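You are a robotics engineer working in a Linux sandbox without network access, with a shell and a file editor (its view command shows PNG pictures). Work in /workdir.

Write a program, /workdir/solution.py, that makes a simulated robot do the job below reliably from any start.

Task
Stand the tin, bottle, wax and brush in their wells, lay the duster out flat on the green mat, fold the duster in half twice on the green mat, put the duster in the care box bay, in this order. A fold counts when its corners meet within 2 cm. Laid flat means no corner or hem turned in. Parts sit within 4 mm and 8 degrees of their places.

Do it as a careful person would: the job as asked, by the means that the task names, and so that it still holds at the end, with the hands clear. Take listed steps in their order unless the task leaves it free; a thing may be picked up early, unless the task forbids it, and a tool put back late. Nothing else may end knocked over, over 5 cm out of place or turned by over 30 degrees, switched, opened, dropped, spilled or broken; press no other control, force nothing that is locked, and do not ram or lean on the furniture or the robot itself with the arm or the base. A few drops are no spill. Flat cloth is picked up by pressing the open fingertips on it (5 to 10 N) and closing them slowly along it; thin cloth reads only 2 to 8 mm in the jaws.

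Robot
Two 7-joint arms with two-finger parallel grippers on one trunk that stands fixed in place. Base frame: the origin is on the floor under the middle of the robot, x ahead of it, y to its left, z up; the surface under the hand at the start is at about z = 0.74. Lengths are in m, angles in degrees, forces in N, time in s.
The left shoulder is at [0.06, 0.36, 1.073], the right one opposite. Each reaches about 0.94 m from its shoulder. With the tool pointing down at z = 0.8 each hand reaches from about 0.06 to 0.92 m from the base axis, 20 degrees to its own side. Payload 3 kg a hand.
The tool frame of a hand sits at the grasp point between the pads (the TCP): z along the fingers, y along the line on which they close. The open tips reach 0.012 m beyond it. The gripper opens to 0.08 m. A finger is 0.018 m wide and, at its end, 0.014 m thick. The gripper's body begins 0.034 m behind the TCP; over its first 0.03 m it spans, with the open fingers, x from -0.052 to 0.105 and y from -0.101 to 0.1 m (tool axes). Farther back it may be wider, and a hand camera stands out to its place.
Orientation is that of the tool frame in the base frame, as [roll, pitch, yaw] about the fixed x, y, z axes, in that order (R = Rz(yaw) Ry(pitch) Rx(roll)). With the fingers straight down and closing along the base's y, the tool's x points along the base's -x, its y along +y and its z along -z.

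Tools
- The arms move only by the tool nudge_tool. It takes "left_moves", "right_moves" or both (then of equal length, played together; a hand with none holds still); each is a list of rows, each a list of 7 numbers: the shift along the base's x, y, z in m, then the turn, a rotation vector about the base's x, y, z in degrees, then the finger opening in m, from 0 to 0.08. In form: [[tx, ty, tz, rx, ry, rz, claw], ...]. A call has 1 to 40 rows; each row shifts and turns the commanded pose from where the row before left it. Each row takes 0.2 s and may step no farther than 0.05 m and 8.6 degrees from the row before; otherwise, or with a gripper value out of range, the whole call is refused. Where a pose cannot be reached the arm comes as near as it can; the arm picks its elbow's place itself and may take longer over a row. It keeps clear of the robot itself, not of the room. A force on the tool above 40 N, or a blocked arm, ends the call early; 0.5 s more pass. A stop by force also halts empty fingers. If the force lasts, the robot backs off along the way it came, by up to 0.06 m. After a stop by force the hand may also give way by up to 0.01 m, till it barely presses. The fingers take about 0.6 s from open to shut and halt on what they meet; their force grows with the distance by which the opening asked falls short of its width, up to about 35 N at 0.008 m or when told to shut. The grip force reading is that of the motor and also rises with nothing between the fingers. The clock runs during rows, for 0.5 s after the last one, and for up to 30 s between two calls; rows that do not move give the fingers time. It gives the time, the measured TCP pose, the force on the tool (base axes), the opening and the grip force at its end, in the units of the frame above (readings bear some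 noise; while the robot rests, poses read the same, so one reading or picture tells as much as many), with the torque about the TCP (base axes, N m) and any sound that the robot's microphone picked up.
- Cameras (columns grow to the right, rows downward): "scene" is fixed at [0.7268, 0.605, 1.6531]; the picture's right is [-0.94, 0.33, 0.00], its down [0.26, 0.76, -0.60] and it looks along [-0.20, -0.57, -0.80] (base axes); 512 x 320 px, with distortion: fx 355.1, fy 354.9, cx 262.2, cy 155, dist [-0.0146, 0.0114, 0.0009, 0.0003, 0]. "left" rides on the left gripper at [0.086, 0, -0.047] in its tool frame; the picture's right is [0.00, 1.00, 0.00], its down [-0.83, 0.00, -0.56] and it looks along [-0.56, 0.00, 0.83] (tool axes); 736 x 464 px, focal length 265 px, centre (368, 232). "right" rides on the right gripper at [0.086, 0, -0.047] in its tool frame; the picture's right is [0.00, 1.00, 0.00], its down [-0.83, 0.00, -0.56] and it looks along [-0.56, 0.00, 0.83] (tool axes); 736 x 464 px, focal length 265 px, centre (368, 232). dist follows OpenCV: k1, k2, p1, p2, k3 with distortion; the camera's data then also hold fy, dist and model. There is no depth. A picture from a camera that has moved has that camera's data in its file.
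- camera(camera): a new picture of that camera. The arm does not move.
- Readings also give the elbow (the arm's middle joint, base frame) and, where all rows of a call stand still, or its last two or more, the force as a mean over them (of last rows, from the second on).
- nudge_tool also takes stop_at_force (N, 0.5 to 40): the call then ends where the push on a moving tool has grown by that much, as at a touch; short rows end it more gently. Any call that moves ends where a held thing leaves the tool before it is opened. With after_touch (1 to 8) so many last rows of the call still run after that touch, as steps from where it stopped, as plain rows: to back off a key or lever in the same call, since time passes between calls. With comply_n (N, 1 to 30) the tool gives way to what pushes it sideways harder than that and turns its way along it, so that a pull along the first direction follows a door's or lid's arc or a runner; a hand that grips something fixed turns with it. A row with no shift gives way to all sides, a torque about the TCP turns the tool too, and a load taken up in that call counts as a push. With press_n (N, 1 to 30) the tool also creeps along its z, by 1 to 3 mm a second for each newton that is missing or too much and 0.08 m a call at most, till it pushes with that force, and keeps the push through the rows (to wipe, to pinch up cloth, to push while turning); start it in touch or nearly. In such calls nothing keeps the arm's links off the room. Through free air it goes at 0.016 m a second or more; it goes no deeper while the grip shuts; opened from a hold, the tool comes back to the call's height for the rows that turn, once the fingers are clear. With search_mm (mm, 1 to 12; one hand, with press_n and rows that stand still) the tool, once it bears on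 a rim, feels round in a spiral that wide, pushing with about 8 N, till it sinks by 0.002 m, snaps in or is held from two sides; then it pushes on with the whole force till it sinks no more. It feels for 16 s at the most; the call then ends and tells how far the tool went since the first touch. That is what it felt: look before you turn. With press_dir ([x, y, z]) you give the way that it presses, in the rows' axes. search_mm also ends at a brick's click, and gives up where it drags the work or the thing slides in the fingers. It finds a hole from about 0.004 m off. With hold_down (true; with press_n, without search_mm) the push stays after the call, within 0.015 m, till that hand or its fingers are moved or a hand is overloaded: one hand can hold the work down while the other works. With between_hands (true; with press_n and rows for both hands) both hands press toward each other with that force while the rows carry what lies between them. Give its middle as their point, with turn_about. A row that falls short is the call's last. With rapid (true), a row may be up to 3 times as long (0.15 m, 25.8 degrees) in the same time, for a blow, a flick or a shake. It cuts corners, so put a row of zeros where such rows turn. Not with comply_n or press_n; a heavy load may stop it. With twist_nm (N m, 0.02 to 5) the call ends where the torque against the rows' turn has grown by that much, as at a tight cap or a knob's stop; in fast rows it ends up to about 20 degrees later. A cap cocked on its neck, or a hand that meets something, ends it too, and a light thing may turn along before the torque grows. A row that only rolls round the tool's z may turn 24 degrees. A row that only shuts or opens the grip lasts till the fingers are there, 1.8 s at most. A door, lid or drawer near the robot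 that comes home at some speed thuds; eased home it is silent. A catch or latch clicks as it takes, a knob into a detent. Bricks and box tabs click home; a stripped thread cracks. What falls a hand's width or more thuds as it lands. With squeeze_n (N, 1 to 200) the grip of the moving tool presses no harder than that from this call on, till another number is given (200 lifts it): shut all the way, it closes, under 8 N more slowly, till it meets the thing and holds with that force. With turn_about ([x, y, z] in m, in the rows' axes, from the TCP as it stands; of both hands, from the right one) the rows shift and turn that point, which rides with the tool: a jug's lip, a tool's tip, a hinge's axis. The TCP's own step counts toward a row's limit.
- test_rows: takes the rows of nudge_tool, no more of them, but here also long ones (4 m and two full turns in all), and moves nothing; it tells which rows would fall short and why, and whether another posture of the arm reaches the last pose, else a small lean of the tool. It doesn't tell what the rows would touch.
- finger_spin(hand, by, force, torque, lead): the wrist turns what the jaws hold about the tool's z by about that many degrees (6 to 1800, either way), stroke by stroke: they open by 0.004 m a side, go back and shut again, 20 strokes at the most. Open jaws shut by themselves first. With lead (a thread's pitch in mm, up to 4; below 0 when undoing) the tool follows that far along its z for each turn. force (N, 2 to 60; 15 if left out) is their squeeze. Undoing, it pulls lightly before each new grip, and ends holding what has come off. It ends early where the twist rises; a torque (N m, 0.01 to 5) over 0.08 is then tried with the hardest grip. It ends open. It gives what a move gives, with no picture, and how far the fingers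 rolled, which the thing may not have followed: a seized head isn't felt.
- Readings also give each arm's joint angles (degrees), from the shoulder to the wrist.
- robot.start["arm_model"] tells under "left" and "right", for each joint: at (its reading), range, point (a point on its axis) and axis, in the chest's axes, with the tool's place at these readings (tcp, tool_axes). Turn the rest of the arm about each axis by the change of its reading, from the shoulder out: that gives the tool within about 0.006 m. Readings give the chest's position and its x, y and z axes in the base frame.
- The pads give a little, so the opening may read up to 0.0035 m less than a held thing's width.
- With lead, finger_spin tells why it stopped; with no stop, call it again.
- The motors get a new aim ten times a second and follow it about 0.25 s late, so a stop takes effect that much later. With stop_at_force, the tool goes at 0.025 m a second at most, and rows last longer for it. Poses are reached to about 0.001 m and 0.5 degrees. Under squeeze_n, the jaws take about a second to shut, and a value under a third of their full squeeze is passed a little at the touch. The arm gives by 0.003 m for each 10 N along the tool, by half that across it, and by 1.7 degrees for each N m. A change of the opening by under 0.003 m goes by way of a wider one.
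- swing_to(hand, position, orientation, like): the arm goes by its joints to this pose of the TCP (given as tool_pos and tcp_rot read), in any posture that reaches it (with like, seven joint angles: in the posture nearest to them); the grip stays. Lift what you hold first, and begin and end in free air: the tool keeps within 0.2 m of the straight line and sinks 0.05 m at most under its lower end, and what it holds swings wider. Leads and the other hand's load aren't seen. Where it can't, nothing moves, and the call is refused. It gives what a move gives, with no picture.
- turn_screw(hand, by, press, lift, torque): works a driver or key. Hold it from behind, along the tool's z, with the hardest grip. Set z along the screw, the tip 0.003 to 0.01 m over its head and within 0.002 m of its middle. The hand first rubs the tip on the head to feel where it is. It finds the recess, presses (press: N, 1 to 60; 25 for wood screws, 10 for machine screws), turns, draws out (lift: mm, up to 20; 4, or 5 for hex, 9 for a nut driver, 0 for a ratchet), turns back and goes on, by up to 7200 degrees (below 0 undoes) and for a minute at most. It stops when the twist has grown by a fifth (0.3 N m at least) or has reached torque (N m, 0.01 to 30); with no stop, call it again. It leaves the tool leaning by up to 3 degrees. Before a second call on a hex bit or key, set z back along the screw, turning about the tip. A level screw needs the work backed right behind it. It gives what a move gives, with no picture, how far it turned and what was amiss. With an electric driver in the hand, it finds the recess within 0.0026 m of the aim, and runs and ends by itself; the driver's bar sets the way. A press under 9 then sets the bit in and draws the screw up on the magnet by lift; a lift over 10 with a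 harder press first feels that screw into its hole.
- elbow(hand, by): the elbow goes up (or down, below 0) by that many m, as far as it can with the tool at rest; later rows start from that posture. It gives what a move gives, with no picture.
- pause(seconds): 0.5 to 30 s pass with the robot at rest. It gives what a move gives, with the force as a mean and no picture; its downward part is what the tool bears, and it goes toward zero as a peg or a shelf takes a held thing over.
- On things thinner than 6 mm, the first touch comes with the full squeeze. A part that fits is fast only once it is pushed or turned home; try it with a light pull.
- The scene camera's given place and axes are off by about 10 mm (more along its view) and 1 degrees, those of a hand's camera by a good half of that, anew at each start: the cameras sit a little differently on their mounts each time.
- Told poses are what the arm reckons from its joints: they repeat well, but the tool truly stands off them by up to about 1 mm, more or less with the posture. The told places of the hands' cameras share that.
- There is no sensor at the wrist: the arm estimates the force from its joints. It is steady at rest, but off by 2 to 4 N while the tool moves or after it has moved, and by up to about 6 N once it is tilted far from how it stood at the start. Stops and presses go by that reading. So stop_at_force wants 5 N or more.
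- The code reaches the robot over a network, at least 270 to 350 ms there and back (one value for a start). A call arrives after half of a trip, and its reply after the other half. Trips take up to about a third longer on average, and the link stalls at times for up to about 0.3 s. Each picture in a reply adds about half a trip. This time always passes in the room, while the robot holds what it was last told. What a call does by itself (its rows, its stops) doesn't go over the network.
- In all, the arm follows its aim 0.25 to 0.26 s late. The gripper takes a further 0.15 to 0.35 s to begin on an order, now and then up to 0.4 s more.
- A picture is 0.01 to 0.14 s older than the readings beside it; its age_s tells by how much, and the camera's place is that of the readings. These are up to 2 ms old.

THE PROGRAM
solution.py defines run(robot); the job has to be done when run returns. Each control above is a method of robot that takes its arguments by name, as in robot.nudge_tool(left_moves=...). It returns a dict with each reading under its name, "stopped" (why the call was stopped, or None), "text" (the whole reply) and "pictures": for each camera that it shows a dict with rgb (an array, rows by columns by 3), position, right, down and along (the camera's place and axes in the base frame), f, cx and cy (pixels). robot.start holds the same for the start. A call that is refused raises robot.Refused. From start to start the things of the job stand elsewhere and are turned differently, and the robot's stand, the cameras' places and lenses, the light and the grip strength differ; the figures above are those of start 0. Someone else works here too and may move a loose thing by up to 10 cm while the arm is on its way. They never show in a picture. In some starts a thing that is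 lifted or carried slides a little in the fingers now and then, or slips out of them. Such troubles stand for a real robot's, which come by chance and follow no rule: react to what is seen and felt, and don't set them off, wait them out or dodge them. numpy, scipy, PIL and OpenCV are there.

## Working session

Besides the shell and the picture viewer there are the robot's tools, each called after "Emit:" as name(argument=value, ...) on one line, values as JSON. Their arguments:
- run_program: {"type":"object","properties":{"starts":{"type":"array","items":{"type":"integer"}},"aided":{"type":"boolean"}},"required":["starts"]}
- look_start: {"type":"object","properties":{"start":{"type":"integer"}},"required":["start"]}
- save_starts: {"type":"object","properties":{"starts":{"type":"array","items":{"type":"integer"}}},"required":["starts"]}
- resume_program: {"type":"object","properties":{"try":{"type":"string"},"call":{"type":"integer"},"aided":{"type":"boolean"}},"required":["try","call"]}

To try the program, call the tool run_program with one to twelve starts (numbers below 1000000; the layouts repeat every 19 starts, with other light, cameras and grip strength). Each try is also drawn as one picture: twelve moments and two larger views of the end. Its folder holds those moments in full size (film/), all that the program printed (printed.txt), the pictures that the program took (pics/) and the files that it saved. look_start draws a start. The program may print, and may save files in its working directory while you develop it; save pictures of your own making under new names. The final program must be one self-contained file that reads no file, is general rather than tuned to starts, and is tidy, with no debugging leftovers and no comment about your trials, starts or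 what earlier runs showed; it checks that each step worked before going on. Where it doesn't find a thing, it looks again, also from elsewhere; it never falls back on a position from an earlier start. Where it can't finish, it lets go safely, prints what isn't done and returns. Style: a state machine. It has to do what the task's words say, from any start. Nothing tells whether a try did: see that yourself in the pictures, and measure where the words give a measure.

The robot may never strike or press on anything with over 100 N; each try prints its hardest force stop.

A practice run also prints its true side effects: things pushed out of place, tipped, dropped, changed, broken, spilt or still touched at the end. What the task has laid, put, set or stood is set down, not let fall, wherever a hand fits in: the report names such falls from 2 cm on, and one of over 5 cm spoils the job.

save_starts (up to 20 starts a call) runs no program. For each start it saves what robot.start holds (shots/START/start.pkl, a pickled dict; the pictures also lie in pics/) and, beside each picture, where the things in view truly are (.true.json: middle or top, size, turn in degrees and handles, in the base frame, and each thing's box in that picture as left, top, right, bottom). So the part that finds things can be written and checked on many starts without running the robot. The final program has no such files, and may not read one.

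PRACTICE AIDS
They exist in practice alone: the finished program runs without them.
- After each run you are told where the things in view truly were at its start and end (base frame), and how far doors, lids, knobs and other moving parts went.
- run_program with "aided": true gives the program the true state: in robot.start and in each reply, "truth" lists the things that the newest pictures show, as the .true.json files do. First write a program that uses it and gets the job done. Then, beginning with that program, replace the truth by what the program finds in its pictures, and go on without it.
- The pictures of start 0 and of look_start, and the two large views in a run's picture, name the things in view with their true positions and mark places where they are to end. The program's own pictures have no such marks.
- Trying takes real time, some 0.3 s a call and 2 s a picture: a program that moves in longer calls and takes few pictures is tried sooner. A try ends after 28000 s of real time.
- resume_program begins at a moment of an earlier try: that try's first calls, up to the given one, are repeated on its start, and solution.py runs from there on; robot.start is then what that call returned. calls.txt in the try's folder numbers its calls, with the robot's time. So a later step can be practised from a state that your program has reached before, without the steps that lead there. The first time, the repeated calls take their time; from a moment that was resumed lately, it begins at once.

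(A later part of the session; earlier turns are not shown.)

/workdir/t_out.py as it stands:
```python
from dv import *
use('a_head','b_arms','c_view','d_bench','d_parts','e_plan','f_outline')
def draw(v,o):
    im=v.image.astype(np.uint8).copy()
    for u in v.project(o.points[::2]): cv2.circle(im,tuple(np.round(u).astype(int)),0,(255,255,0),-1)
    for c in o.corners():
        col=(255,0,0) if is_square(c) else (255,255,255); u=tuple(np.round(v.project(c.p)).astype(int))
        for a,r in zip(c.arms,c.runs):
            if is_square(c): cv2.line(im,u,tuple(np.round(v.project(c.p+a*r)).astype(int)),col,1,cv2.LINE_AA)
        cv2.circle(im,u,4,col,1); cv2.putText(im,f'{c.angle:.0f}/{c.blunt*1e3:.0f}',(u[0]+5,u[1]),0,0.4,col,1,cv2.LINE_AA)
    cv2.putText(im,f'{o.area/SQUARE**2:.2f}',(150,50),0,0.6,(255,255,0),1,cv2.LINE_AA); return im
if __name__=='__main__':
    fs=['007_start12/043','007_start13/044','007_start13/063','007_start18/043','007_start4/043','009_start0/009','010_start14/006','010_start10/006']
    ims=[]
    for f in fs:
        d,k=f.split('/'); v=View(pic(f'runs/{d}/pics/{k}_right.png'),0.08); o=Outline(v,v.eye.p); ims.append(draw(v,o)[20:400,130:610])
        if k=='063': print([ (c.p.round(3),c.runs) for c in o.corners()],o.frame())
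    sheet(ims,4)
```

```bash
cd /workdir; cat src/a_head.py src/b_arms.py src/devbase.py src/i_job.py src/x1.py
```

```text
import copy
import itertools
from collections import namedtuple

import cv2
import numpy as np
from scipy import ndimage
from scipy.spatial import ConvexHull, cKDTree
from scipy.spatial.distance import cdist
from scipy.spatial.transform import Rotation

HANDS = ("left", "right")
SIDE = {"left": 1, "right": -1}
OTHER = {"left": "right", "right": "left"}
TABLE_Z = 0.74
UP = np.array([0.0, 0.0, 1.0])


class Setback(Exception):
    """A step did not work; the state machine looks again and goes on from what it sees."""


# ------------------------------------------------------------------ geometry

Pose = namedtuple("Pose", "p R")
DOWN = np.diag([-1.0, 1.0, -1.0])


def turn(vector):
    """Rotation matrix of a rotation vector in degrees."""
    return Rotation.from_rotvec(np.asarray(vector, float), degrees=True).as_matrix()


def turn_of(R):
    return Rotation.from_matrix(R).as_rotvec(degrees=True)


def compass(angle):
    return np.array([np.cos(np.radians(angle)), np.sin(np.radians(angle)), 0.0])


def bearing(v):
    return float(np.degrees(np.arctan2(v[1], v[0])))


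def wrap(angle, period=360.0):
    return (angle + period / 2) % period - period / 2


def norm(v):
    return float(np.linalg.norm(v))


def unit(v):
    return np.asarray(v, float) / max(norm(v), 1e-9)


def at_height(p, z):
    return np.array([p[0], p[1], z])


def placed(pose, points):
    """Points given in the frame of a pose, in the base frame."""
    return pose.p + np.asarray(points) @ pose.R.T


def chain(a, b):
    """Pose b, given in the frame of pose a, in the base frame."""
    return Pose(placed(a, b.p), a.R @ b.R)


def inverse(pose):
    return Pose(-pose.p @ pose.R, pose.R.T)


def level_pose(x, y, yaw, z=TABLE_Z):
    return Pose(np.array([x, y, z]), turn(yaw * UP))


def tool(yaw, lean=0.0, heading=None):
    """Tool turned by yaw from straight down, its fingers then swung by lean towards heading.

    At yaw 0 the jaws close along y and the camera is on the robot's side.  With the heading
    left out, a positive lean lowers the camera and a negative one raises it.
    """
    heading = yaw if heading is None else heading
    return turn(lean * compass(heading - 90)) @ turn(yaw * UP) @ DOWN


def tilt_and_yaw(R):
    axis = np.cross(-UP, R[:, 2])
    tilt = unit(axis) * np.degrees(np.arctan2(norm(axis), -R[2, 2]))
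    return tilt, bearing(-(turn(-tilt) @ R)[:, 0])


# ------------------------------------------------------------------ arms

UPPER_ARM, FOREARM, WRIST_OFFSET, WRIST_TO_TCP = 0.3266, 0.3928, 0.088, 0.207


def shoulder(hand):
    return np.array([0.06, 0.36 * SIDE[hand], 1.073])


def wrist_of(hand, pose):
    """The wrist centre: on a ring round the tool's axis, on the side of the shoulder."""
    z = pose.R[:, 2]
    ring = pose.p - WRIST_TO_TCP * z
    home = shoulder(hand) - ring
    return ring + WRIST_OFFSET * unit(home - (home @ z) * z)


def spare_reach(hand, pose):
    return UPPER_ARM + FOREARM - norm(wrist_of(hand, pose) - shoulder(hand))


def unwound_yaw(hand, pose):
    """Tilt and yaw of a pose, the yaw on the branch that the last joint can reach."""
    tilt, yaw = tilt_and_yaw(pose.R)
    middle = bearing(pose.p - shoulder(hand)) - 45 * SIDE[hand]
    return tilt, middle + wrap(yaw - middle)


def blend(hand, a, b, shares):
    (tilt_a, yaw_a), (tilt_b, yaw_b) = unwound_yaw(hand, a), unwound_yaw(hand, b)
    return [Pose(a.p + s * (b.p - a.p),
                 turn(tilt_a + s * (tilt_b - tilt_a)) @ tool(yaw_a + s * (yaw_b - yaw_a)))
            for s in shares]


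def swept_angle(hand, a, b):
    poses = blend(hand, a, b, np.linspace(0, 1, 9))
    return 8 * max(norm(turn_of(v.R @ u.R.T)) for u, v in zip(poses, poses[1:]))


def elbow_of(hand, wrist):
    """The elbow when it stands straight above the line from the shoulder to the wrist."""
    line = wrist - shoulder(hand)
    along = np.clip((norm(line) ** 2 + UPPER_ARM ** 2 - FOREARM ** 2) / (2 * norm(line)),
                    -UPPER_ARM, UPPER_ARM)
    lift = unit(np.cross(np.cross(line, UP), line)) * np.sqrt(UPPER_ARM ** 2 - along ** 2)
    return shoulder(hand) + along * unit(line) + lift


def within_reach(hand, pose, spare=0.002):
    roll = unwound_yaw(hand, pose)[1] - bearing(pose.p - shoulder(hand)) + 45 * SIDE[hand]
    return spare < spare_reach(hand, pose) < 0.5 and abs(roll) < 155


def raised(pose, by):
    return Pose(pose.p + by * UP, pose.R)


def still(hand, rows=2):
    """A way point that lets the arm settle."""
    return {hand: None, "rows": rows}


PARK = {h: Pose(np.array([0.4, 0.58 * SIDE[h], 1.02]), tool(-45 * SIDE[h])) for h in HANDS}
PARK_JOINTS = [-33, -21, 0, 149, 0, 53, -78]
CLEAR_Z = 0.9


class Arms:
    """Turns way points into rows, and keeps the newest readings and the commanded poses."""

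    def __init__(self, robot):
        self.robot = robot
        self.reading = robot.start
        self.aim = {h: self.pose(h) for h in HANDS}
        self.jaw = {h: float(np.clip(self.width(h), 0, 0.08)) for h in HANDS}

    def pose(self, hand):
        R = Rotation.from_euler("xyz", self.reading[hand + "_tcp_rot"], degrees=True).as_matrix()
        return Pose(np.array(self.reading[hand + "_tool_pos"], float), R)

    def width(self, hand):
        return self.reading[hand + "_width"]

    def _rows(self, way, step, degrees):
        hands = [h for h in HANDS if any(h in point or h + "_jaw" in point for point in way)]
        aim, jaw, rows = dict(self.aim), dict(self.jaw), {h + "_moves": [] for h in hands}
        for point in way:
            goal = {h: aim[h] if point.get(h) is None else point[h] for h in hands}
            goal = {h: g if isinstance(g, Pose) else Pose(np.array(g, float), aim[h].R)
                    for h, g in goal.items()}
            count = max(max(norm(goal[h].p - aim[h].p) / point.get("step", step),
                            swept_angle(h, aim[h], goal[h]) / degrees) for h in hands)
            count = max(int(np.ceil(count - 1e-6)), point.get("rows", 1))
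            for h in hands:
                jaw[h] = float(np.clip(point.get(h + "_jaw", jaw[h]), 0, 0.08))
                poses = blend(h, aim[h], goal[h], np.linspace(0, 1, count + 1))
                rows[h + "_moves"] += [
                    [*map(float, v.p - u.p), *map(float, turn_of(v.R @ u.R.T)), jaw[h]]
                    for u, v in zip(poses, poses[1:])]
                aim[h] = goal[h]
        return rows, {h: aim[h] for h in hands}, jaw

    def feel(self, *way, step=0.049, **options):
        """Go through the way points; gives why the move was stopped, or None.

        A way point maps "left" and "right" to a pose or a position, "left_jaw" and
        "right_jaw" to an opening, and may set its own "step" and least number of "rows".
        """
        rows, aim, self.jaw = self._rows(way, step, 8.3)
        for first in range(0, max(map(len, rows.values())), 40):
            part = {name: moves[first:first + 40] for name, moves in rows.items()}
            self.reading = self.robot.nudge_tool(**part, **options)
            if self.reading["stopped"]:
                break
        for h in HANDS if self.reading["stopped"] else aim:
            now = self.pose(h)
            as_asked = not self.reading["stopped"] and "press_n" not in options and (
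                norm(now.p - aim[h].p) < 0.003 and norm(turn_of(now.R @ aim[h].R.T)) < 1.5)
            self.aim[h] = aim[h] if as_asked else now
        return self.reading["stopped"]

    def move(self, *way, **options):
        """Like feel, for a move that has to arrive."""
        goals = self._rows(way, 1, 180)[1]
        stopped = self.feel(*way, **options)
        if stopped:
            raise Setback(stopped)
        for hand, goal in goals.items():
            if norm(self.pose(hand).p - goal.p) > 0.012:
                raise Setback(f"the {hand} arm fell short")

    def can_follow(self, *way):
        rows = self._rows([{h: point[h] for h in HANDS if h in point} for point in way], 0.3, 45)[0]
        return "short" not in self.robot.test_rows(**rows)["text"]

    def overhead(self, **goals):
        """Way points that take hands to their goals over the top of everything on the table."""
        def lifted(poses):
            return {h: raised(poses[h], max(0.0, CLEAR_Z - poses[h].p[2])) for h in goals}

        return [lifted(self.aim), lifted(goals), goals]

    def park(self, *hands):
        """Move hands out of the way, and untwist their arms there."""
        away = {h: PARK[h] for h in hands if norm(self.aim[h].p - PARK[h].p) > 0.02}
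        if away:
            self.feel(*self.overhead(**away))
        for hand in hands:
            joints = np.array(self.reading[hand + "_joint angles"])
            if abs(joints - PARK_JOINTS).max() > 30:
                angles = Rotation.from_matrix(PARK[hand].R).as_euler("xyz", degrees=True)
                self.reading = self.robot.swing_to(
                    hand=hand, position=PARK[hand].p.tolist(), orientation=angles.tolist(),
                    like=PARK_JOINTS)
                self.aim[hand] = self.pose(hand)


import os, re, time, pickle
def log(*a):
    with open('log.txt','a') as f: f.write(' '.join(str(np.round(x,4).tolist()) if isinstance(x,(np.ndarray,float)) else str(x) for x in a)+'\n')
def start_no(): return int(re.findall(r'start(\d+)',os.getcwd())[-1])
class Spy:
    def __init__(s,robot):
        s.r=robot; s.start=robot.start; s.Refused=robot.Refused; s.n=0; s.last=robot.start; s.truth={}; s.note(robot.start); s.t0=time.time()
    def note(s,o):
        for t in o.get('truth',[]): s.truth[t['name']]=t
    def __getattr__(s,name):
        def f(**k):
            o=getattr(s.r,name)(**k); s.n+=1; s.note(o)
            if name=='camera':
                d=s.truth.get('duster')
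                import glob
                fs=sorted(glob.glob('pics/*.png'))
                log(f"#{s.n} pic {os.path.basename(fs[-1]) if fs else ''}")
                if fs:
                    with open('shots.pkl','ab') as g: pickle.dump(dict(file=fs[-1],n=s.n,truth=dict(s.truth),now=[t['name'] for t in o.get('truth',[])],jaw=s.last.get(k['camera']+'_width',0.08)),g)
            elif name=='test_rows':
                if 'short' in o['text']: log(f"#{s.n} test",o['text'][:200])
            else:
                s.last=o
                for h in HANDS:
                    if h+'_moves' in k or name!='nudge_tool':
                        log(f"#{s.n} t={o['t']} r={time.time()-s.t0:.0f} {h} {o[h+'_tool_pos']} rot {o[h+'_tcp_rot']} F {o[h+'_ft_force']} w {o[h+'_width']} q {[round(x) for x in o[h+'_joint angles']]}",{a:b for a,b in k.items() if 'moves' not in a} or '',o['stopped'] or '')
            return o
        return f

TN={'tin':'dubbin tin','bottle':'oil bottle','wax':'wax block','brush':'horsehair brush'}
def off_truth(robot,part,pose):
    t=robot.truth.get(TN[part.name])
    if pose is None or t is None: return None if pose is None else np.round(pose.p,4).tolist()
    c=placed(pose,part.middle); return 'ERR',np.round((c-t['centre'])*1e3,1).tolist()+([] if part.is_round else [round(wrap(bearing(pose.R[:,0])-t['yaw']-90,180),1)])+([] if pose.R[2,2]>0.9 else ['LYING'])
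def log_cloth(robot):
    d=robot.truth.get('duster')
    if d:
        c=np.array(d['own_corners']); D=np.linalg.norm(c[:,None]-c,axis=2)*1e3
        log('   TRUE',d['lies_open'],d['own_corners'],'top',d['top_z'],'' if np.sort(D.ravel())[7]>60 else f'all {D.max():.0f}' if D.max()<100 else f'pairs {np.sort(D.ravel())[4:8:2].round()}')
def dev_pic(robot,c): robot.camera(camera=c)
def restore(B,d):
    B.errors,B.casts,mat,box=pickle.load(open(f'/workdir/runs/{d}/cal.dev','rb')); B.mat,B.box=Pose(*mat),Pose(*box)
def pop_variant():
    L=open('/workdir/queue.txt').read().strip().split('\n'); open('/workdir/queue.txt','w').write('\n'.join(L[1:])+'\n'); log('VARIANT',L[0]); print(L[0]); return {**dict(skip=1,setbacks=1,layings=0),**eval('dict('+L[0]+')')}
def variant():
    L=eval(open('/workdir/variants.txt').read()); v={**L.get('all',{}),**L.get(start_no(),{})}; log('VARIANT',v); return v


# ------------------------------------------------------------------ the job

MOST_SETBACKS, MOST_LAYINGS = 40, 40


class Job:
    """The state machine: each state does one step, and gives the state that comes next."""

    def __init__(self, robot):
        self.robot, self.arms = robot, Arms(robot)
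        self.bench = Bench(robot, self.arms)
        self.cloth = Cloth(self.bench)
        self.spreading, self.folding = Spreading(self.cloth), Folding(self.cloth)
        self.seating = None
        self.folds, self.stowed = 0, False
        self.setbacks = self.layings = 0

    def run(self):
        state = self.survey
        while state:
            try:
                state = state()
            except (Setback, self.robot.Refused) as trouble:
                print(f"Setback: {trouble}")
                log('SETBACK', trouble)  # DEV
                self.setbacks += 1
                if self.setbacks >= V.get('setbacks', 99): return  # DEV
                state = self.recover if self.setbacks < MOST_SETBACKS else self.give_up
                if self.setbacks > MOST_SETBACKS + 2:
                    state = self.report

    def survey(self):
        if V.get('exp'): restore(self.bench, V['run']); exec(open('/workdir/src/' + V['exp']).read(), {**globals(), 'job': self, 'A': self.arms, 'C': self.cloth, 'F': self.folding, 'robot': self.robot}); return None  # DEV
        if V.get('run'): restore(self.bench, V['run']); self.folds = V.get('folds', 0); self.bench.seated = set(PARTS); return self.judge_duster  # DEV
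        self.bench.survey(self.setbacks)
        if V.get('skip'): self.bench.seated = set(PARTS); self.bench.parts = {}; return self.judge_duster  # DEV
        return self.choose_part

    def review(self):
        if V.get('skip'): return self.finish if self.stowed else self.judge_duster  # DEV
        self.bench.overview(self.setbacks)
        return self.choose_part

    def choose_part(self):
        for name, part in PARTS.items():
            if name not in self.bench.seated:
                if name not in self.bench.parts:
                    raise Setback(f"the {name} is not in sight")
                self.seating = Seating(self.bench, part)
                return self.pick_part
        if V.get('parts'): return self.finish  # DEV
        return self.finish if self.stowed else self.judge_duster

    def pick_part(self):
        self.seating.pick()
        return self.carry_part

    def carry_part(self):
        self.seating.carry()
        return self.seat_part

    def seat_part(self):
        self.seating.set_down()
        return self.review

    def judge_duster(self):
        """Look at the duster, and go on from how it truly lies."""
        self.cloth.look()
        folding = self.folding
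        if self.folds == 2 and folding.lies_folded(2):
            return self.stow_duster
        self.folds = min(self.folds, 1)
        if self.folds == 1 and folding.lies_folded(1):
            return self.fold_again
        if self.folds and V.get('once'): return None  # DEV
        self.folds = 0
        if folding.lies_folded(0) and folding.lies_on_mat() and folding.first_holds():
            return self.fold_once
        if self.layings >= V.get('layings', 99): return None  # DEV
        return self.spread_duster if self.layings < MOST_LAYINGS else self.give_up

    def spread_duster(self):
        self.layings += 1
        self.spreading.step()
        return self.judge_duster

    def fold_once(self):
        log('ACT fold1')  # DEV
        if V.get('nofold'): return None  # DEV
        self.folding.fold_once(self.folding.first_holds())
        self.folds = 1
        return self.judge_duster

    def fold_again(self):
        log('ACT fold2')  # DEV
        self.folding.fold_again()
        self.folds = 2
        return self.judge_duster

    def stow_duster(self):
        log('ACT stow')  # DEV
        if V.get('nostow'): return None  # DEV
        self.folding.stow()
        return self.check_bay

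    def check_bay(self):
        self.cloth.look(placed(self.bench.box, BAY_MIDDLE - [0.04, 0, FLOOR_Z]))
        if not (self.folding.lies_in_bay() and self.folding.lies_folded(2)):
            self.folds = 0
            if V: return None  # DEV
            raise Setback("the duster does not lie folded in the bay")
        self.stowed = True
        return self.review

    def recover(self):
        """Set down what the hands hold, and lift them clear for a new look."""
        self.free_hands()
        return self.survey if self.bench.mat is None else self.review

    def free_hands(self):
        if self.seating:
            self.seating.put_back()
        self.cloth.put_down()
        low = {h: raised(pose, 0.07) for h, pose in self.arms.aim.items() if pose.p[2] < 0.85}
        if low:
            self.arms.feel(low, step=0.02)

    def give_up(self):
        self.free_hands()
        return self.finish

    def finish(self):
        self.arms.park(*HANDS)
        return self.report

    def report(self):
        undone = [f"the {name} is not in its well" for name in PARTS if name not in self.bench.seated]
        if not self.stowed:
            undone += [f"the duster has {self.folds} of its 2 folds and is not stowed in the bay"]
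        print("Not done: " + "; ".join(undone) if undone else "The job is done.")


def run(robot):
    robot = Spy(robot); V.update(variant() if robot.start['t'] < 1 else pop_variant())  # DEV
    Job(robot).run()
def T(msg):
    dev_pic(robot,'right'); log('STEP',msg); log_cloth(robot)
def pat(p,n,rows):
    P=C.reaching('right',at_height(p,0.80),0)
    A.move(*A.overhead(right=P),{'right_jaw':0.0})
    A.move({'right':at_height(p,0.762)},step=0.02)
    A.move({'right':None,'rows':rows},press_n=n,press_dir=[0,0,-1]); log('z',A.pose('right').p[2])
    A.move({'right':at_height(p,0.83)},step=0.02); T(f'after pat {n} {rows} at {p}')
C.look()
q=C.outline.quadrangle(); fl=q[3]
pat(fl+[-0.012,-0.016,0],8,10)
pat(fl+[-0.03,-0.02,0],20,25)
C.look(); F.fold_at_middle(); C.look()
nl,nr,fr,fl=C.outline.quadrangle()
for p in (fr+[-0.02,0.015,0],nr+[0.015,0.015,0],nl+[0.015,-0.02,0],fl+[-0.02,-0.02,0]): pat(p,8,6)
C.look()
```

```bash
cd /workdir; cat src/f_outline.py src/g_seat.py
```

```text
# ------------------------------------------------------------------ the duster's outline

SQUARE = 0.298
# `arms` point from the corner along its two edges, `runs` tell how far these go on straight.
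Corner = namedtuple("Corner", "p angle arms runs blunt")


def left_of(v):
    return np.cross(UP, v)


def crossing(a, u, b, v):
    """Where the level line through a along u meets the one through b along v."""
    return a + u * ((b - a) @ left_of(v)) / (u @ left_of(v))


class Outline:
    """The edge of the duster as a camera sees it on the table: points, anticlockwise."""

    GAP = 0.0015

    def __init__(self, view, middle, half=0.42, height=0.003):
        chart = Chart(at_height(middle, TABLE_Z + height), half, 0.001)
        blue, seen = chart.draw(view, view.blueness())
        contours = cv2.findContours(np.uint8((blue > 0) & seen), cv2.RETR_EXTERNAL,
                                    cv2.CHAIN_APPROX_NONE)[0]
        contour = max(contours, key=cv2.contourArea, default=None)
        self.area = 0 if contour is None else cv2.contourArea(contour) * chart.cell ** 2
        if self.area < 0.0004:
            raise Setback("the duster is not in sight")
        pixels = contour[::-1 if cv2.contourArea(contour, True) > 0 else 1, 0]
        cut = ~ndimage.binary_erosion(seen, iterations=3)[pixels[:, 1], pixels[:, 0]]
        ring = ndimage.gaussian_filter1d(chart.place(pixels), 1.2, axis=0, mode="wrap")
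        length = np.r_[0, np.cumsum(np.linalg.norm(np.diff(ring, axis=0), axis=1))]
        at = np.arange(0, length[-1], self.GAP)
        self.points = np.stack([np.interp(at, length, c) for c in ring.T], 1)
        self.true = np.interp(at, length, cut) == 0
        self.whole, self.eye = self.true.all(), view.eye.p
        moments = cv2.moments(contour)
        self.middle = chart.place(np.array([moments["m10"], moments["m01"]]) / moments["m00"])

    def corners(self):
        """The places where the edge turns outwards by more than 50 degrees, in their order."""
        ahead, behind = (np.roll(self.points, k, 0) - self.points for k in (-14, 14))
        angles = np.degrees(np.arctan2(np.cross(ahead, behind)[:, 2], (ahead * behind).sum(1))) % 360
        angles = angles + 1e-6 * np.arange(len(angles))
        tips = (angles == ndimage.minimum_filter1d(angles, 25, mode="wrap")) & (angles < 130)
        return [self._corner(k) for k in np.nonzero(tips & self.true)[0]]

    def _corner(self, k):
        tip, lines = self.points[k], []
        for way in (1, -1):
            arm = self.points[(k + way * np.arange(5, 215)) % len(self.points)]
            for end in range(12, len(arm)):
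                chord = arm[end] - arm[0]
                if abs((arm[:end] - arm[0]) @ left_of(unit(chord))).max() > 0.003 + 0.015 * norm(chord):
                    break
            start = arm[:min(40, max(12, end - 5))]
            along = np.linalg.svd(start - start.mean(0), full_matrices=False)[2][0]
            along *= np.sign(along @ (arm[11] - arm[0]))
            lines.append((start.mean(0), along, norm(arm[end] - tip)))
        (a, u, _), (b, v, _) = lines
        angle = (bearing(v) - bearing(u)) % 360
        p = crossing(a, u, b, v) if 60 < angle < 120 else tip
        return Corner(p, angle, (u, v), (lines[0][2], lines[1][2]), norm(p - tip))

    def tips(self):
        """The points of the edge that stand out farthest in some direction."""
        hull = cv2.approxPolyDP(cv2.convexHull(np.float32(self.points[:, :2])), 0.008, True)[:, 0]
        return [self.nearest(at_height(p, self.middle[2])) for p in hull]

    def depth(self, p):
        """How far inside the edge a point lies."""
        return cv2.pointPolygonTest(np.float32(self.points[:, :2] * 1000), tuple(1000 * p[:2]), True) / 1000

    def nearest(self, p):
        return self.points[np.argmin(np.linalg.norm(self.points - p, axis=1))]

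    def jut(self, tip):
        """From the mean of the edge round a tip to the tip: the longer, the sharper it is."""
        k = np.argmin(np.linalg.norm(self.points - tip, axis=1))
        return self.points[k] - self.points[np.arange(k - 30, k + 31) % len(self.points)].mean(0)

    def quadrangle(self):
        """Corners of four lines that are fitted to the edge, anticlockwise from near left."""
        ring = np.c_[cv2.boxPoints(cv2.minAreaRect(np.float32(self.points[:, :2]))), self.points[:4, 2]]
        ring = ring[np.argsort([(bearing(p - ring.mean(0)) - 90) % 360 for p in ring])]
        sides = []
        for a, b in zip(ring, np.roll(ring, -1, 0)):
            along, across = unit(b - a), left_of(unit(b - a))
            s, t = (self.points - a) @ along, (self.points - a) @ across
            own = (abs(s - norm(b - a) / 2) < norm(b - a) / 2 - 0.015) & (t < 0.03)
            slope, offset = np.polyfit(s[own], t[own], 1) if own.sum() > 10 else (0, 0)
            sides.append((a + offset * across, unit(along + slope * across)))
        return np.array([crossing(*sides[k - 1], *sides[k]) for k in range(4)])

    def shift_to(self, other, spot, shift=np.zeros(3), radius=0.045):
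        """How far the edge near a spot has to move to lie on that of another outline."""
        near = self.points[np.linalg.norm((self.points - spot)[:, :2], axis=1) < radius]
        edge = other.points[other.true]
        if len(near) == 0 or len(edge) == 0:
            return shift, np.inf
        tree = cKDTree(edge)
        for _ in range(30):
            distance, nearest = tree.query(near + shift)
            weights = 1 / (1 + (distance / max(2 * np.median(distance), 0.002)) ** 2) ** 2
            shift = shift + np.average(edge[nearest] - near - shift, 0, weights)
        return at_height(shift, 0), np.median(distance)

    def correction(self, close, spot):
        """How far the edge near a spot is from where this outline has it, told by a closer one.

        An edge that stands up from the table shows in different places from the two cameras.
        """
        if norm((self.nearest(spot) - spot)[:2]) > 0.04:
            return np.zeros(3)
        shift, misfit = self.shift_to(close, spot)
        slant, close_slant = (at_height(spot - o.eye, 0) / (o.eye - spot)[2] for o in (self, close))
        apart = close_slant - slant
        height = np.clip(shift @ apart / (apart @ apart + 0.02), 0, 0.03)
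        log('correction', shift * 1000, misfit * 1000, height * 1000)  # DEV
        if misfit > 0.008 or norm(shift - height * apart) > 0.022:
            raise Setback("the duster is not where it was")
        return shift - height * close_slant


def is_square(corner, slack=12):
    return abs(corner.angle - 90) < slack and min(corner.runs) > 0.035 and corner.blunt < 0.008


# ------------------------------------------------------------------ looking round

SEEN, SEATED = 0.27, 0.15
WELL_DEPTH = INSERT_Z - FLOOR_Z
SUNK = {name: part.sunk(WELL_DEPTH) for name, part in PARTS.items()}
STANDING, LEVEL = [0.002, 0.002, 0.001, 0.2, 0.2, 0.4], [0.002, 0.002, 1e-5, 0.001, 0.001, 0.4]
ASIDE = [(0, 0, 0), (0.06, 0.08, -0.03), (0.02, -0.1, 0), (0, 0.12, 0.02), (0.08, -0.05, -0.05)]


class Bench:
    """What the cameras have told of the things on the table."""

    def __init__(self, robot, arms):
        self.robot, self.arms = robot, arms
        self.errors = {h: np.zeros(6) for h in HANDS}
        self.casts = dict.fromkeys(HANDS)
        self.mat = self.box = None
        self.parts, self.seated = {}, set()
        self.duster = cKDTree([(0, 0)])

    def picture(self, hand):
        picture = self.robot.camera(camera=hand)["pictures"][hand]
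        pickle.dump((self.errors, self.casts, self.mat and tuple(self.mat), self.box and tuple(self.box)), open('cal.dev', 'wb'))  # DEV
        return View(picture, self.arms.width(hand), self.errors[hand], self.casts[hand])

    def look(self, hand, pose):
        """A picture from an empty hand at this pose, or as near to it as the arm comes."""
        self.arms.park(OTHER[hand])
        way = self.arms.overhead(**{hand: pose})
        stopped = self.arms.feel(way[0], {**way[1], hand + "_jaw": 0.08}, way[2], still(hand))
        if stopped:
            raise Setback(stopped)
        return self.picture(hand)

    def survey(self, attempt):
        """Find the mat and the box, and by their lines how the cameras sit on the hands."""
        aside = np.array(ASIDE[attempt % len(ASIDE)])
        if attempt == 0:
            pictures = self.robot.start["pictures"]
        else:
            self.arms.park(*HANDS)
            pictures = {c: self.robot.camera(camera=c)["pictures"][c] for c in (*HANDS, "scene")}
        views = {h: [View(pictures[h], self.arms.width(h))] for h in HANDS}
        score, mat = find_mat([View(pictures["scene"]), *views["left"], *views["right"]])
        spot = aside + (mat.p if score > 0.4 else BENCH_MIDDLE)
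        for offset, *angles in (((-0.03, 0.12, 0), 90, 25, 0.36), ((-0.09, 0, 0), 180, 0, 0.4)):
            views["right"].append(self.look("right", eye_pose(spot + offset, *angles)))
        score, box = find_box(views["left"] + views["right"])
        spot = aside + (box.p if score > 0.3 else BENCH_MIDDLE + [0, 0.2, 0])
        for offset, *angles in (((-0.1, -0.08, 0), -90, 25, 0.34), ((-0.14, -0.03, 0), 180, 0, 0.38)):
            views["left"].append(self.look("left", eye_pose(spot + offset, *angles)))
        both = views["left"] + views["right"]
        (mat_score, mat), (box_score, box) = find_mat(both), find_box(both)
        if mat_score < 0.5 or box_score < 0.3:
            raise Setback("the mat or the box is not in sight")
        mat, box, errors, share = calibrate(views, mat, box)
        log('survey', mat_score, box_score, share, mat.p, box.p, bearing(box.R[:, 0]))  # DEV
        if share < 0.55:
            raise Setback("the outlines of the mat and the box are not clear")
        self.mat, self.box, self.errors = mat, box, errors
        self.casts = {h: views[h][-1].cast for h in HANDS}
        views = {h: [view.corrected(errors[h]) for view in views[h]] for h in HANDS}
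        self.note_parts(views["left"][1:] + views["right"][2:])

    def overview(self, attempt):
        """Look over the table from above, and bring the places of the things up to date."""
        spot = self.box.p + [-0.13, -0.08, 0] + ASIDE[attempt % len(ASIDE)]
        view = self.look("left", eye_pose(spot, 180, 0, 0.42))
        box, share = fit_box([view], self.box, LEVEL, (4, 2))
        log('overview', share, (box.p - self.box.p) * 1000)  # DEV
        if share < 0.4:
            self.survey(attempt + 1)
        else:
            self.move_box(level_pose(*box.p[:2], bearing(box.R[:, 0])))
            self.note_parts([view])

    def move_box(self, box):
        self.box = box
        self.parts.update({name: well_pose(box, name) for name in self.seated})

    def note_parts(self, views):
        chart = Chart(at_height(self.mat.p, TABLE_Z + 0.015), 0.36, 0.005)
        self.duster = cKDTree(np.vstack([
            chart.points[chart.merge(views, lambda v: v.blueness()) > 0.03][:, :2], (0, 0)]))
        for name, part in PARTS.items():
            in_well = self.in_well(name, views)
            if name in self.seated and in_well > SEATED:
                continue
            pose, sure = self.parts.pop(name, None), 0
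            if pose is not None and name not in self.seated:
                pose, sure = part.fit(views, pose, SLIDING, (4, 2))
            if sure < part.sure:
                pose, sure = find_part(part, views, self.box, (self.mat.p + self.box.p) / 2, 0.48)
            log('noted', name, sure, off_truth(self.robot, part, pose))  # DEV
            self.seated.discard(name)
            if in_well > max(SEATED, sure - 0.1):
                self.parts[name] = well_pose(self.box, name)
                self.seated.add(name)
            elif sure > SEEN:
                self.parts[name] = pose

    def in_well(self, name, views):
        """How sure it is that the part stands in its well."""
        well = well_pose(self.box, name)
        pose, sure = SUNK[name].fit(views, well, SLIDING / 4, (4, 2))
        log('seated?', name, sure, (pose.p - well.p) * 1000, off_truth(self.robot, PARTS[name], well))  # DEV
        return sure if norm(pose.p - well.p) < 0.004 else 0.0


# ------------------------------------------------------------------ standing a part in its well

class Seating:
    """Takes one part to its well, or first to the bay where no single grip will do."""

    def __init__(self, bench, part):
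        self.bench, self.arms, self.part = bench, bench.arms, part
        self.transfer = self.planner = self.held = None
        self.to_well = True

    def plan(self):
        bench, part, before = self.bench, self.part, self.transfer
        self.planner, pose = Planner(bench.box, bench.parts, bench.duster), bench.parts[part.name]
        for self.to_well in (True, False):
            transfers = (self.planner.to_well if self.to_well else self.planner.to_bay)(part, pose)
            if before:
                transfers.sort(key=lambda t: t.cost + (t.hand != before.hand)
                               + norm(turn_of(t.pick.R @ before.pick.R.T)) / 60)
            for transfer in transfers[:12]:
                route = self.planner.route(part, transfer, transfer.place)
                if route and (self.to_well or self.planner.to_well(part, transfer.goal)):
                    self.arms.park(OTHER[transfer.hand])
                    way = [*self.arms.overhead(**{transfer.hand: transfer.pick}),
                           *[{transfer.hand: pose} for pose in route]]
                    if self.arms.can_follow(*way):
                        self.transfer = transfer
                        log('plan', part.name, self.to_well, transfer.hand, transfer.cost, [(unwound_yaw(transfer.hand, p)[1], norm(tilt_and_yaw(p.R)[0])) for p in (transfer.pick, transfer.place)])  # DEV
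                        return
        raise Setback(f"no grip is open on the {part.name}")

    def pick(self):
        """Look at the part from just above until it stays where it is, and grip it."""
        bench, arms, part = self.bench, self.arms, self.part
        self.plan()
        for _ in range(5):
            expected, before = bench.parts[part.name], self.transfer
            view = bench.look(before.hand, raised(before.pick, 0.07))
            pose, sure = find_part(part, [view], bench.box, expected.p, 0.15)
            log('close', part.name, sure, off_truth(bench.robot, part, pose))  # DEV
            if sure < SEEN:
                raise Setback(f"the {part.name} is not where it was")
            bench.parts[part.name] = pose
            self.plan()
            if self.transfer.hand == before.hand and norm(self.transfer.pick.p - before.pick.p) < 0.015:
                break
        hand, pick, width = self.transfer.hand, self.transfer.pick, self.transfer.width
        arms.move({hand: raised(pick, 0.06), hand + "_jaw": width + 0.014}, still(hand))
        if arms.feel({hand: pick}, step=0.01, stop_at_force=9):
            raise Setback(f"the hand met something over the {part.name}")
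        arms.move({hand + "_jaw": 0}, still(hand))
        self.held = chain(inverse(self.transfer.place), self.transfer.goal)
        if not -0.006 < arms.width(hand) - width < 0.004:
            raise Setback(f"the {part.name} is not squarely in the jaws")

    def carry(self):
        hand = self.transfer.hand
        route = self.planner.route(self.part, self.transfer, self.transfer.place)
        if route is None:
            raise Setback(f"no way is open for the {self.part.name}")
        self.arms.move(*[{hand: pose} for pose in route[:-1]], still(hand), step=0.03)

    def sight(self):
        """The tool pose that stands the part at its goal, from one picture of the part and the box."""
        bench, part, hand = self.bench, self.part, self.transfer.hand
        if self.arms.width(hand) < self.transfer.width / 2:
            raise Setback(f"the {part.name} has slipped out of the jaws")
        view, now = bench.picture(hand), self.arms.pose(hand)
        x, y, z = now.R.T
        slides = np.array([[*0.003 * x, 0, 0, 0], [*0.003 * z, 0, 0, 0], [0, 0, 0, *4 * y],
                           [*0.0007 * y, 0, 0, 0], [0, 0, 0, *0.5 * x], [0, 0, 0, *0.5 * z]])
        pose, sure = max((part.fit([view], chain(now, self.held), slides, reaches, 0.45)
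                          for reaches in ((5, 3, 2), (16, 10, 5, 3, 2))), key=lambda fit: fit[1])
        for name in (*bench.seated, part.name):
            view.hide(placed(pose if name == part.name else bench.parts[name], PARTS[name].corners))
        box, share = fit_box([view], bench.box, STANDING, (8, 5, 3, 2))
        log('sight', part.name, sure, off_truth(bench.robot, part, pose), 'slid', (pose.p - chain(now, self.held).p) * 1000, turn_of(pose.R @ chain(now, self.held).R.T), 'box', share, (well_pose(box, part.name).p - well_pose(bench.box, part.name).p) * 1000)  # DEV
        if sure > SEEN:
            self.held = chain(inverse(now), pose)
        if share < 0.35:
            raise Setback("the box is not where it was")
        goal = chain(box, chain(inverse(self.planner.box), self.transfer.goal))
        bench.move_box(level_pose(*box.p[:2], bearing(box.R[:, 0])))
        return chain(Pose(goal.p, self.transfer.goal.R), inverse(self.held))

    def set_down(self):
        arms, hand = self.arms, self.transfer.hand
        place = self.sight()
        for attempt in range(4):
            arms.move({hand: Pose(at_height(place.p, arms.aim[hand].p[2]), place.R)},
                      {hand: raised(place, WELL_DEPTH + 0.007)}, still(hand), step=0.02)
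            place = self.sight()
            lowest = self.planner.release_pose(place, self.transfer.width)
            arms.move({hand: raised(place, WELL_DEPTH + 0.004)}, still(hand))
            arms.feel({hand: lowest}, step=0.003, stop_at_force=7)
            log('inserted', (arms.pose(hand).p - place.p) * 1000, (lowest.p - place.p) * 1000)  # DEV
            if self.to_well and arms.pose(hand).p[2] > place.p[2] + 0.008:
                arms.feel(still(hand), press_n=8, search_mm=5, press_dir=[0, 0, -1])
                log('searched', (arms.pose(hand).p - place.p) * 1000, arms.reading['text'][:300])  # DEV
            if not self.to_well or arms.pose(hand).p[2] < place.p[2] + 0.008:
                break
            arms.move({hand: raised(arms.aim[hand], 0.008)})
        else:
            raise Setback(f"the {self.part.name} does not go into its well")
        self.let_go()
        self.bench.parts[self.part.name] = self.transfer.goal
        if self.to_well:
            if self.bench.in_well(self.part.name, [self.bench.picture(hand)]) < SEATED:
                raise Setback(f"the {self.part.name} does not sit in its well")
            self.bench.seated.add(self.part.name)

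    def let_go(self):
        arms, hand = self.arms, self.transfer.hand
        arms.move({hand + "_jaw": max(self.transfer.width, arms.width(hand)) + RELEASE_GAP}, still(hand))
        self.held = None
        arms.move({hand: raised(arms.aim[hand], 0.03), "step": 0.01},
                  {hand: raised(arms.aim[hand], 0.07)}, still(hand))

    def put_back(self):
        """Set a part that is still in the jaws down where it was picked up."""
        if self.held is None:
            return
        arms, hand, pick = self.arms, self.transfer.hand, self.transfer.pick
        if arms.width(hand) > 0.005 and norm(arms.aim[hand].p - pick.p) > 0.01:
            above = arms.overhead(**{hand: raised(pick, 0.025)})
            arms.feel(*above, step=0.03)
            arms.feel({hand: pick}, step=0.005, stop_at_force=7)
        self.let_go()
```

```bash
cd /workdir; cat folds.py tops.py show.sh mm.py; ls runs | tail -30
```

```text
# folds.py run-glob : true corners through the folds, relative to their mean, in mm
import glob,re,sys,numpy as np
for d in sorted(sum([glob.glob('runs/'+g) for g in sys.argv[1].split(',')],[]),key=lambda s:(s[:8],int(re.findall(r'\d+',s.split('start')[-1])[0]))):
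    L=open(d+'/log.txt').read().split('\n'); print('==',d,L[0][8:][-150:]); stage=None; prev=''
    for l in L:
        if l.startswith('ACT'): 
            stage=l.split()[1] if 'fold' in l or 'stow' in l else None
            if stage=='fold1': print('  flat z',((c[:,2]-.74)*1e3).round().astype(int).tolist())
        if l.startswith('SETB') and stage: print('  ',l[:90])
        if l.startswith('lifted') or l.startswith('pinched') or l.startswith('hanging'): w=re.search(r'\[.*?\]',l); w=w and np.round(eval(w[0]),1).tolist()
        if 'TRUE' in l:
            c=np.array(eval(re.search(r'\[\[.*\]\]',l)[0])); tag=prev.split()[0]
            if stage and (tag=='outline' or len(sys.argv)>2 and tag in sys.argv[2]):
                D=np.linalg.norm(c[:,None]-c,axis=2)*1e3
                if stage=='fold1':
                    j=np.argsort(D[0])[1]; k=[i for i in range(1,4) if i!=j]; P=sorted([(0,j),k],key=lambda p:-c[p[0],1])
                    s=' '.join(f'{D[a,b]:.0f} {((c[a]-c[b])*1e3*np.sign(c[a,2]-c[b,2]+1e-6)).round().astype(int).tolist()}' for a,b in P)
                else:
                    s=f'3D {D.max():.0f} xy {np.linalg.norm((c[:,None]-c)[...,:2],axis=2).max()*1e3:.0f} '+str(((c-[*np.median(c,0)[:2],.74])*1e3).round().astype(int).tolist())
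                print(f'  {stage:5} {tag[:4]}',s,'top',round((float(l.split('top')[1].split()[0])-.74)*1e3),w)
        if not l.startswith('#') and l.strip() and 'TRUE' not in l: prev=l
        elif 'TRUE' in l: prev='x'
# tops.py run-glob cols scale : the top views of the duster with outlines and true corners
from t_out import *
import re,time
def shots(d):
    out={}
    with open(d+'/shots.pkl','rb') as f:
        while True:
            try: s=pickle.load(f); out[os.path.basename(s['file'])]=s
            except EOFError: return out
def views(d,tag='outline'):
    E,C,mat,box=pickle.load(open(d+'/cal.dev','rb')); S=shots(d); L=open(d+'/log.txt').read().split('\n')
    for i,l in enumerate(L):
        m=re.search(r'pic (\d+_(left|right)\.png)',l)
        if m and re.match(tag,L[i+1]):
            act=next((x for x in L[i+2:i+5] if x.startswith('ACT')),'')
            yield m[1],View(pic(d+'/pics/'+m[1]),S[m[1]]['jaw'],E[m[2]],C[m[2]]),S[m[1]]['truth'].get('duster'),act,Pose(*mat)
if __name__=='__main__':
    ims=[]; cols=int(sys.argv[2]); sc=float(sys.argv[3]); sel=sys.argv[4] if len(sys.argv)>4 else ':'
    for d in sorted(sum([glob.glob('runs/'+g) for g in sys.argv[1].split(',')],[]),key=lambda s:int(s.split('start')[-1])):
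        row=[]
        for name,v,t,act,mat in eval('list(views(d))['+sel+']'):
            try: im=draw(v,Outline(v,mat.p-[0.1,0,0]))
            except Setback: im=v.image.astype(np.uint8)
            for c in (t['own_corners'] if t else []): cv2.drawMarker(im,tuple(np.round(v.project(np.array(c))).astype(int)),(255,0,255),1,6)
            for x,y in re.findall(r'\[(-?[\d.]+), ?(-?[\d.]+)\]',act): cv2.circle(im,tuple(np.round(v.project(np.array([float(x),float(y),0.745]))).astype(int)),7,(0,0,0),2)
            c=np.round(v.project(mat.p)).astype(int); x0,y0=np.clip(c[0]-165,0,736-330),np.clip(c[1]-140,0,464-290)
            im=im[y0:y0+290,x0:x0+330].copy(); cv2.putText(im,f"{d.split('start')[-1]}/{name[:3]} {act[4:8]} {t['lies_open'] if t else ''}",(4,283),0,0.6,(255,255,0),2,cv2.LINE_AA)
            row.append(cv2.resize(im,None,fx=sc,fy=sc,interpolation=cv2.INTER_AREA))
        ims+=row
    sheet(ims,cols); print(len(ims))
#!/bin/bash
# show.sh run-glob : the log lines that are not robot calls (plus stopped calls)
for d in $(ls -d runs/$1 | sort -V); do echo "== $d"; grep -v '^#[0-9]* pic' $d/log.txt | grep -E -v '^#.*(\] +|\} )$' | sed -E 's/([0-9]\.[0-9]{3})[0-9]+/\1/g; s/, /,/g' | grep -E "${2:-.}" | cut -c1-${3:-200}; done
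# mm.py scale cols run:ids ... : sheet of pictures from several runs (ids: python slice or comma list)
from dv import *
sc=float(sys.argv[1]); cols=int(sys.argv[2]); ims=[]
for a in sys.argv[3:]:
    r,sel=a.split('=');  d=sorted(glob.glob(f'runs/{r}*'))[0] if '_' not in r else 'runs/'+r
    f=sorted(glob.glob(d+'/pics/*.png'))
    f=eval('f['+sel+']') if ':' in sel else [x for x in f if int(os.path.basename(x).split('_')[0]) in map(int,sel.split(','))]
    for x in f:
        im=cv2.resize(cv2.imread(x)[:,:,::-1],(int(736*sc),int(464*sc)),interpolation=cv2.INTER_AREA); cv2.putText(im,r+'/'+os.path.basename(x)[:-4],(4,16),0,0.5,(255,255,0),1,cv2.LINE_AA); ims.append(im)
sheet(ims,cols)
018_start9
019_start9
020_start11
020_start15
020_start17
020_start3
020_start7
020_start8
020_start9
021_start17
022_start17
023_start17
024_start1
024_start11
024_start15
024_start17
024_start18
024_start3
024_start4
024_start7
024_start8
024_start9
025_start11
025_start15
025_start17
025_start3
025_start4
025_start7
025_start8
025_start9
```

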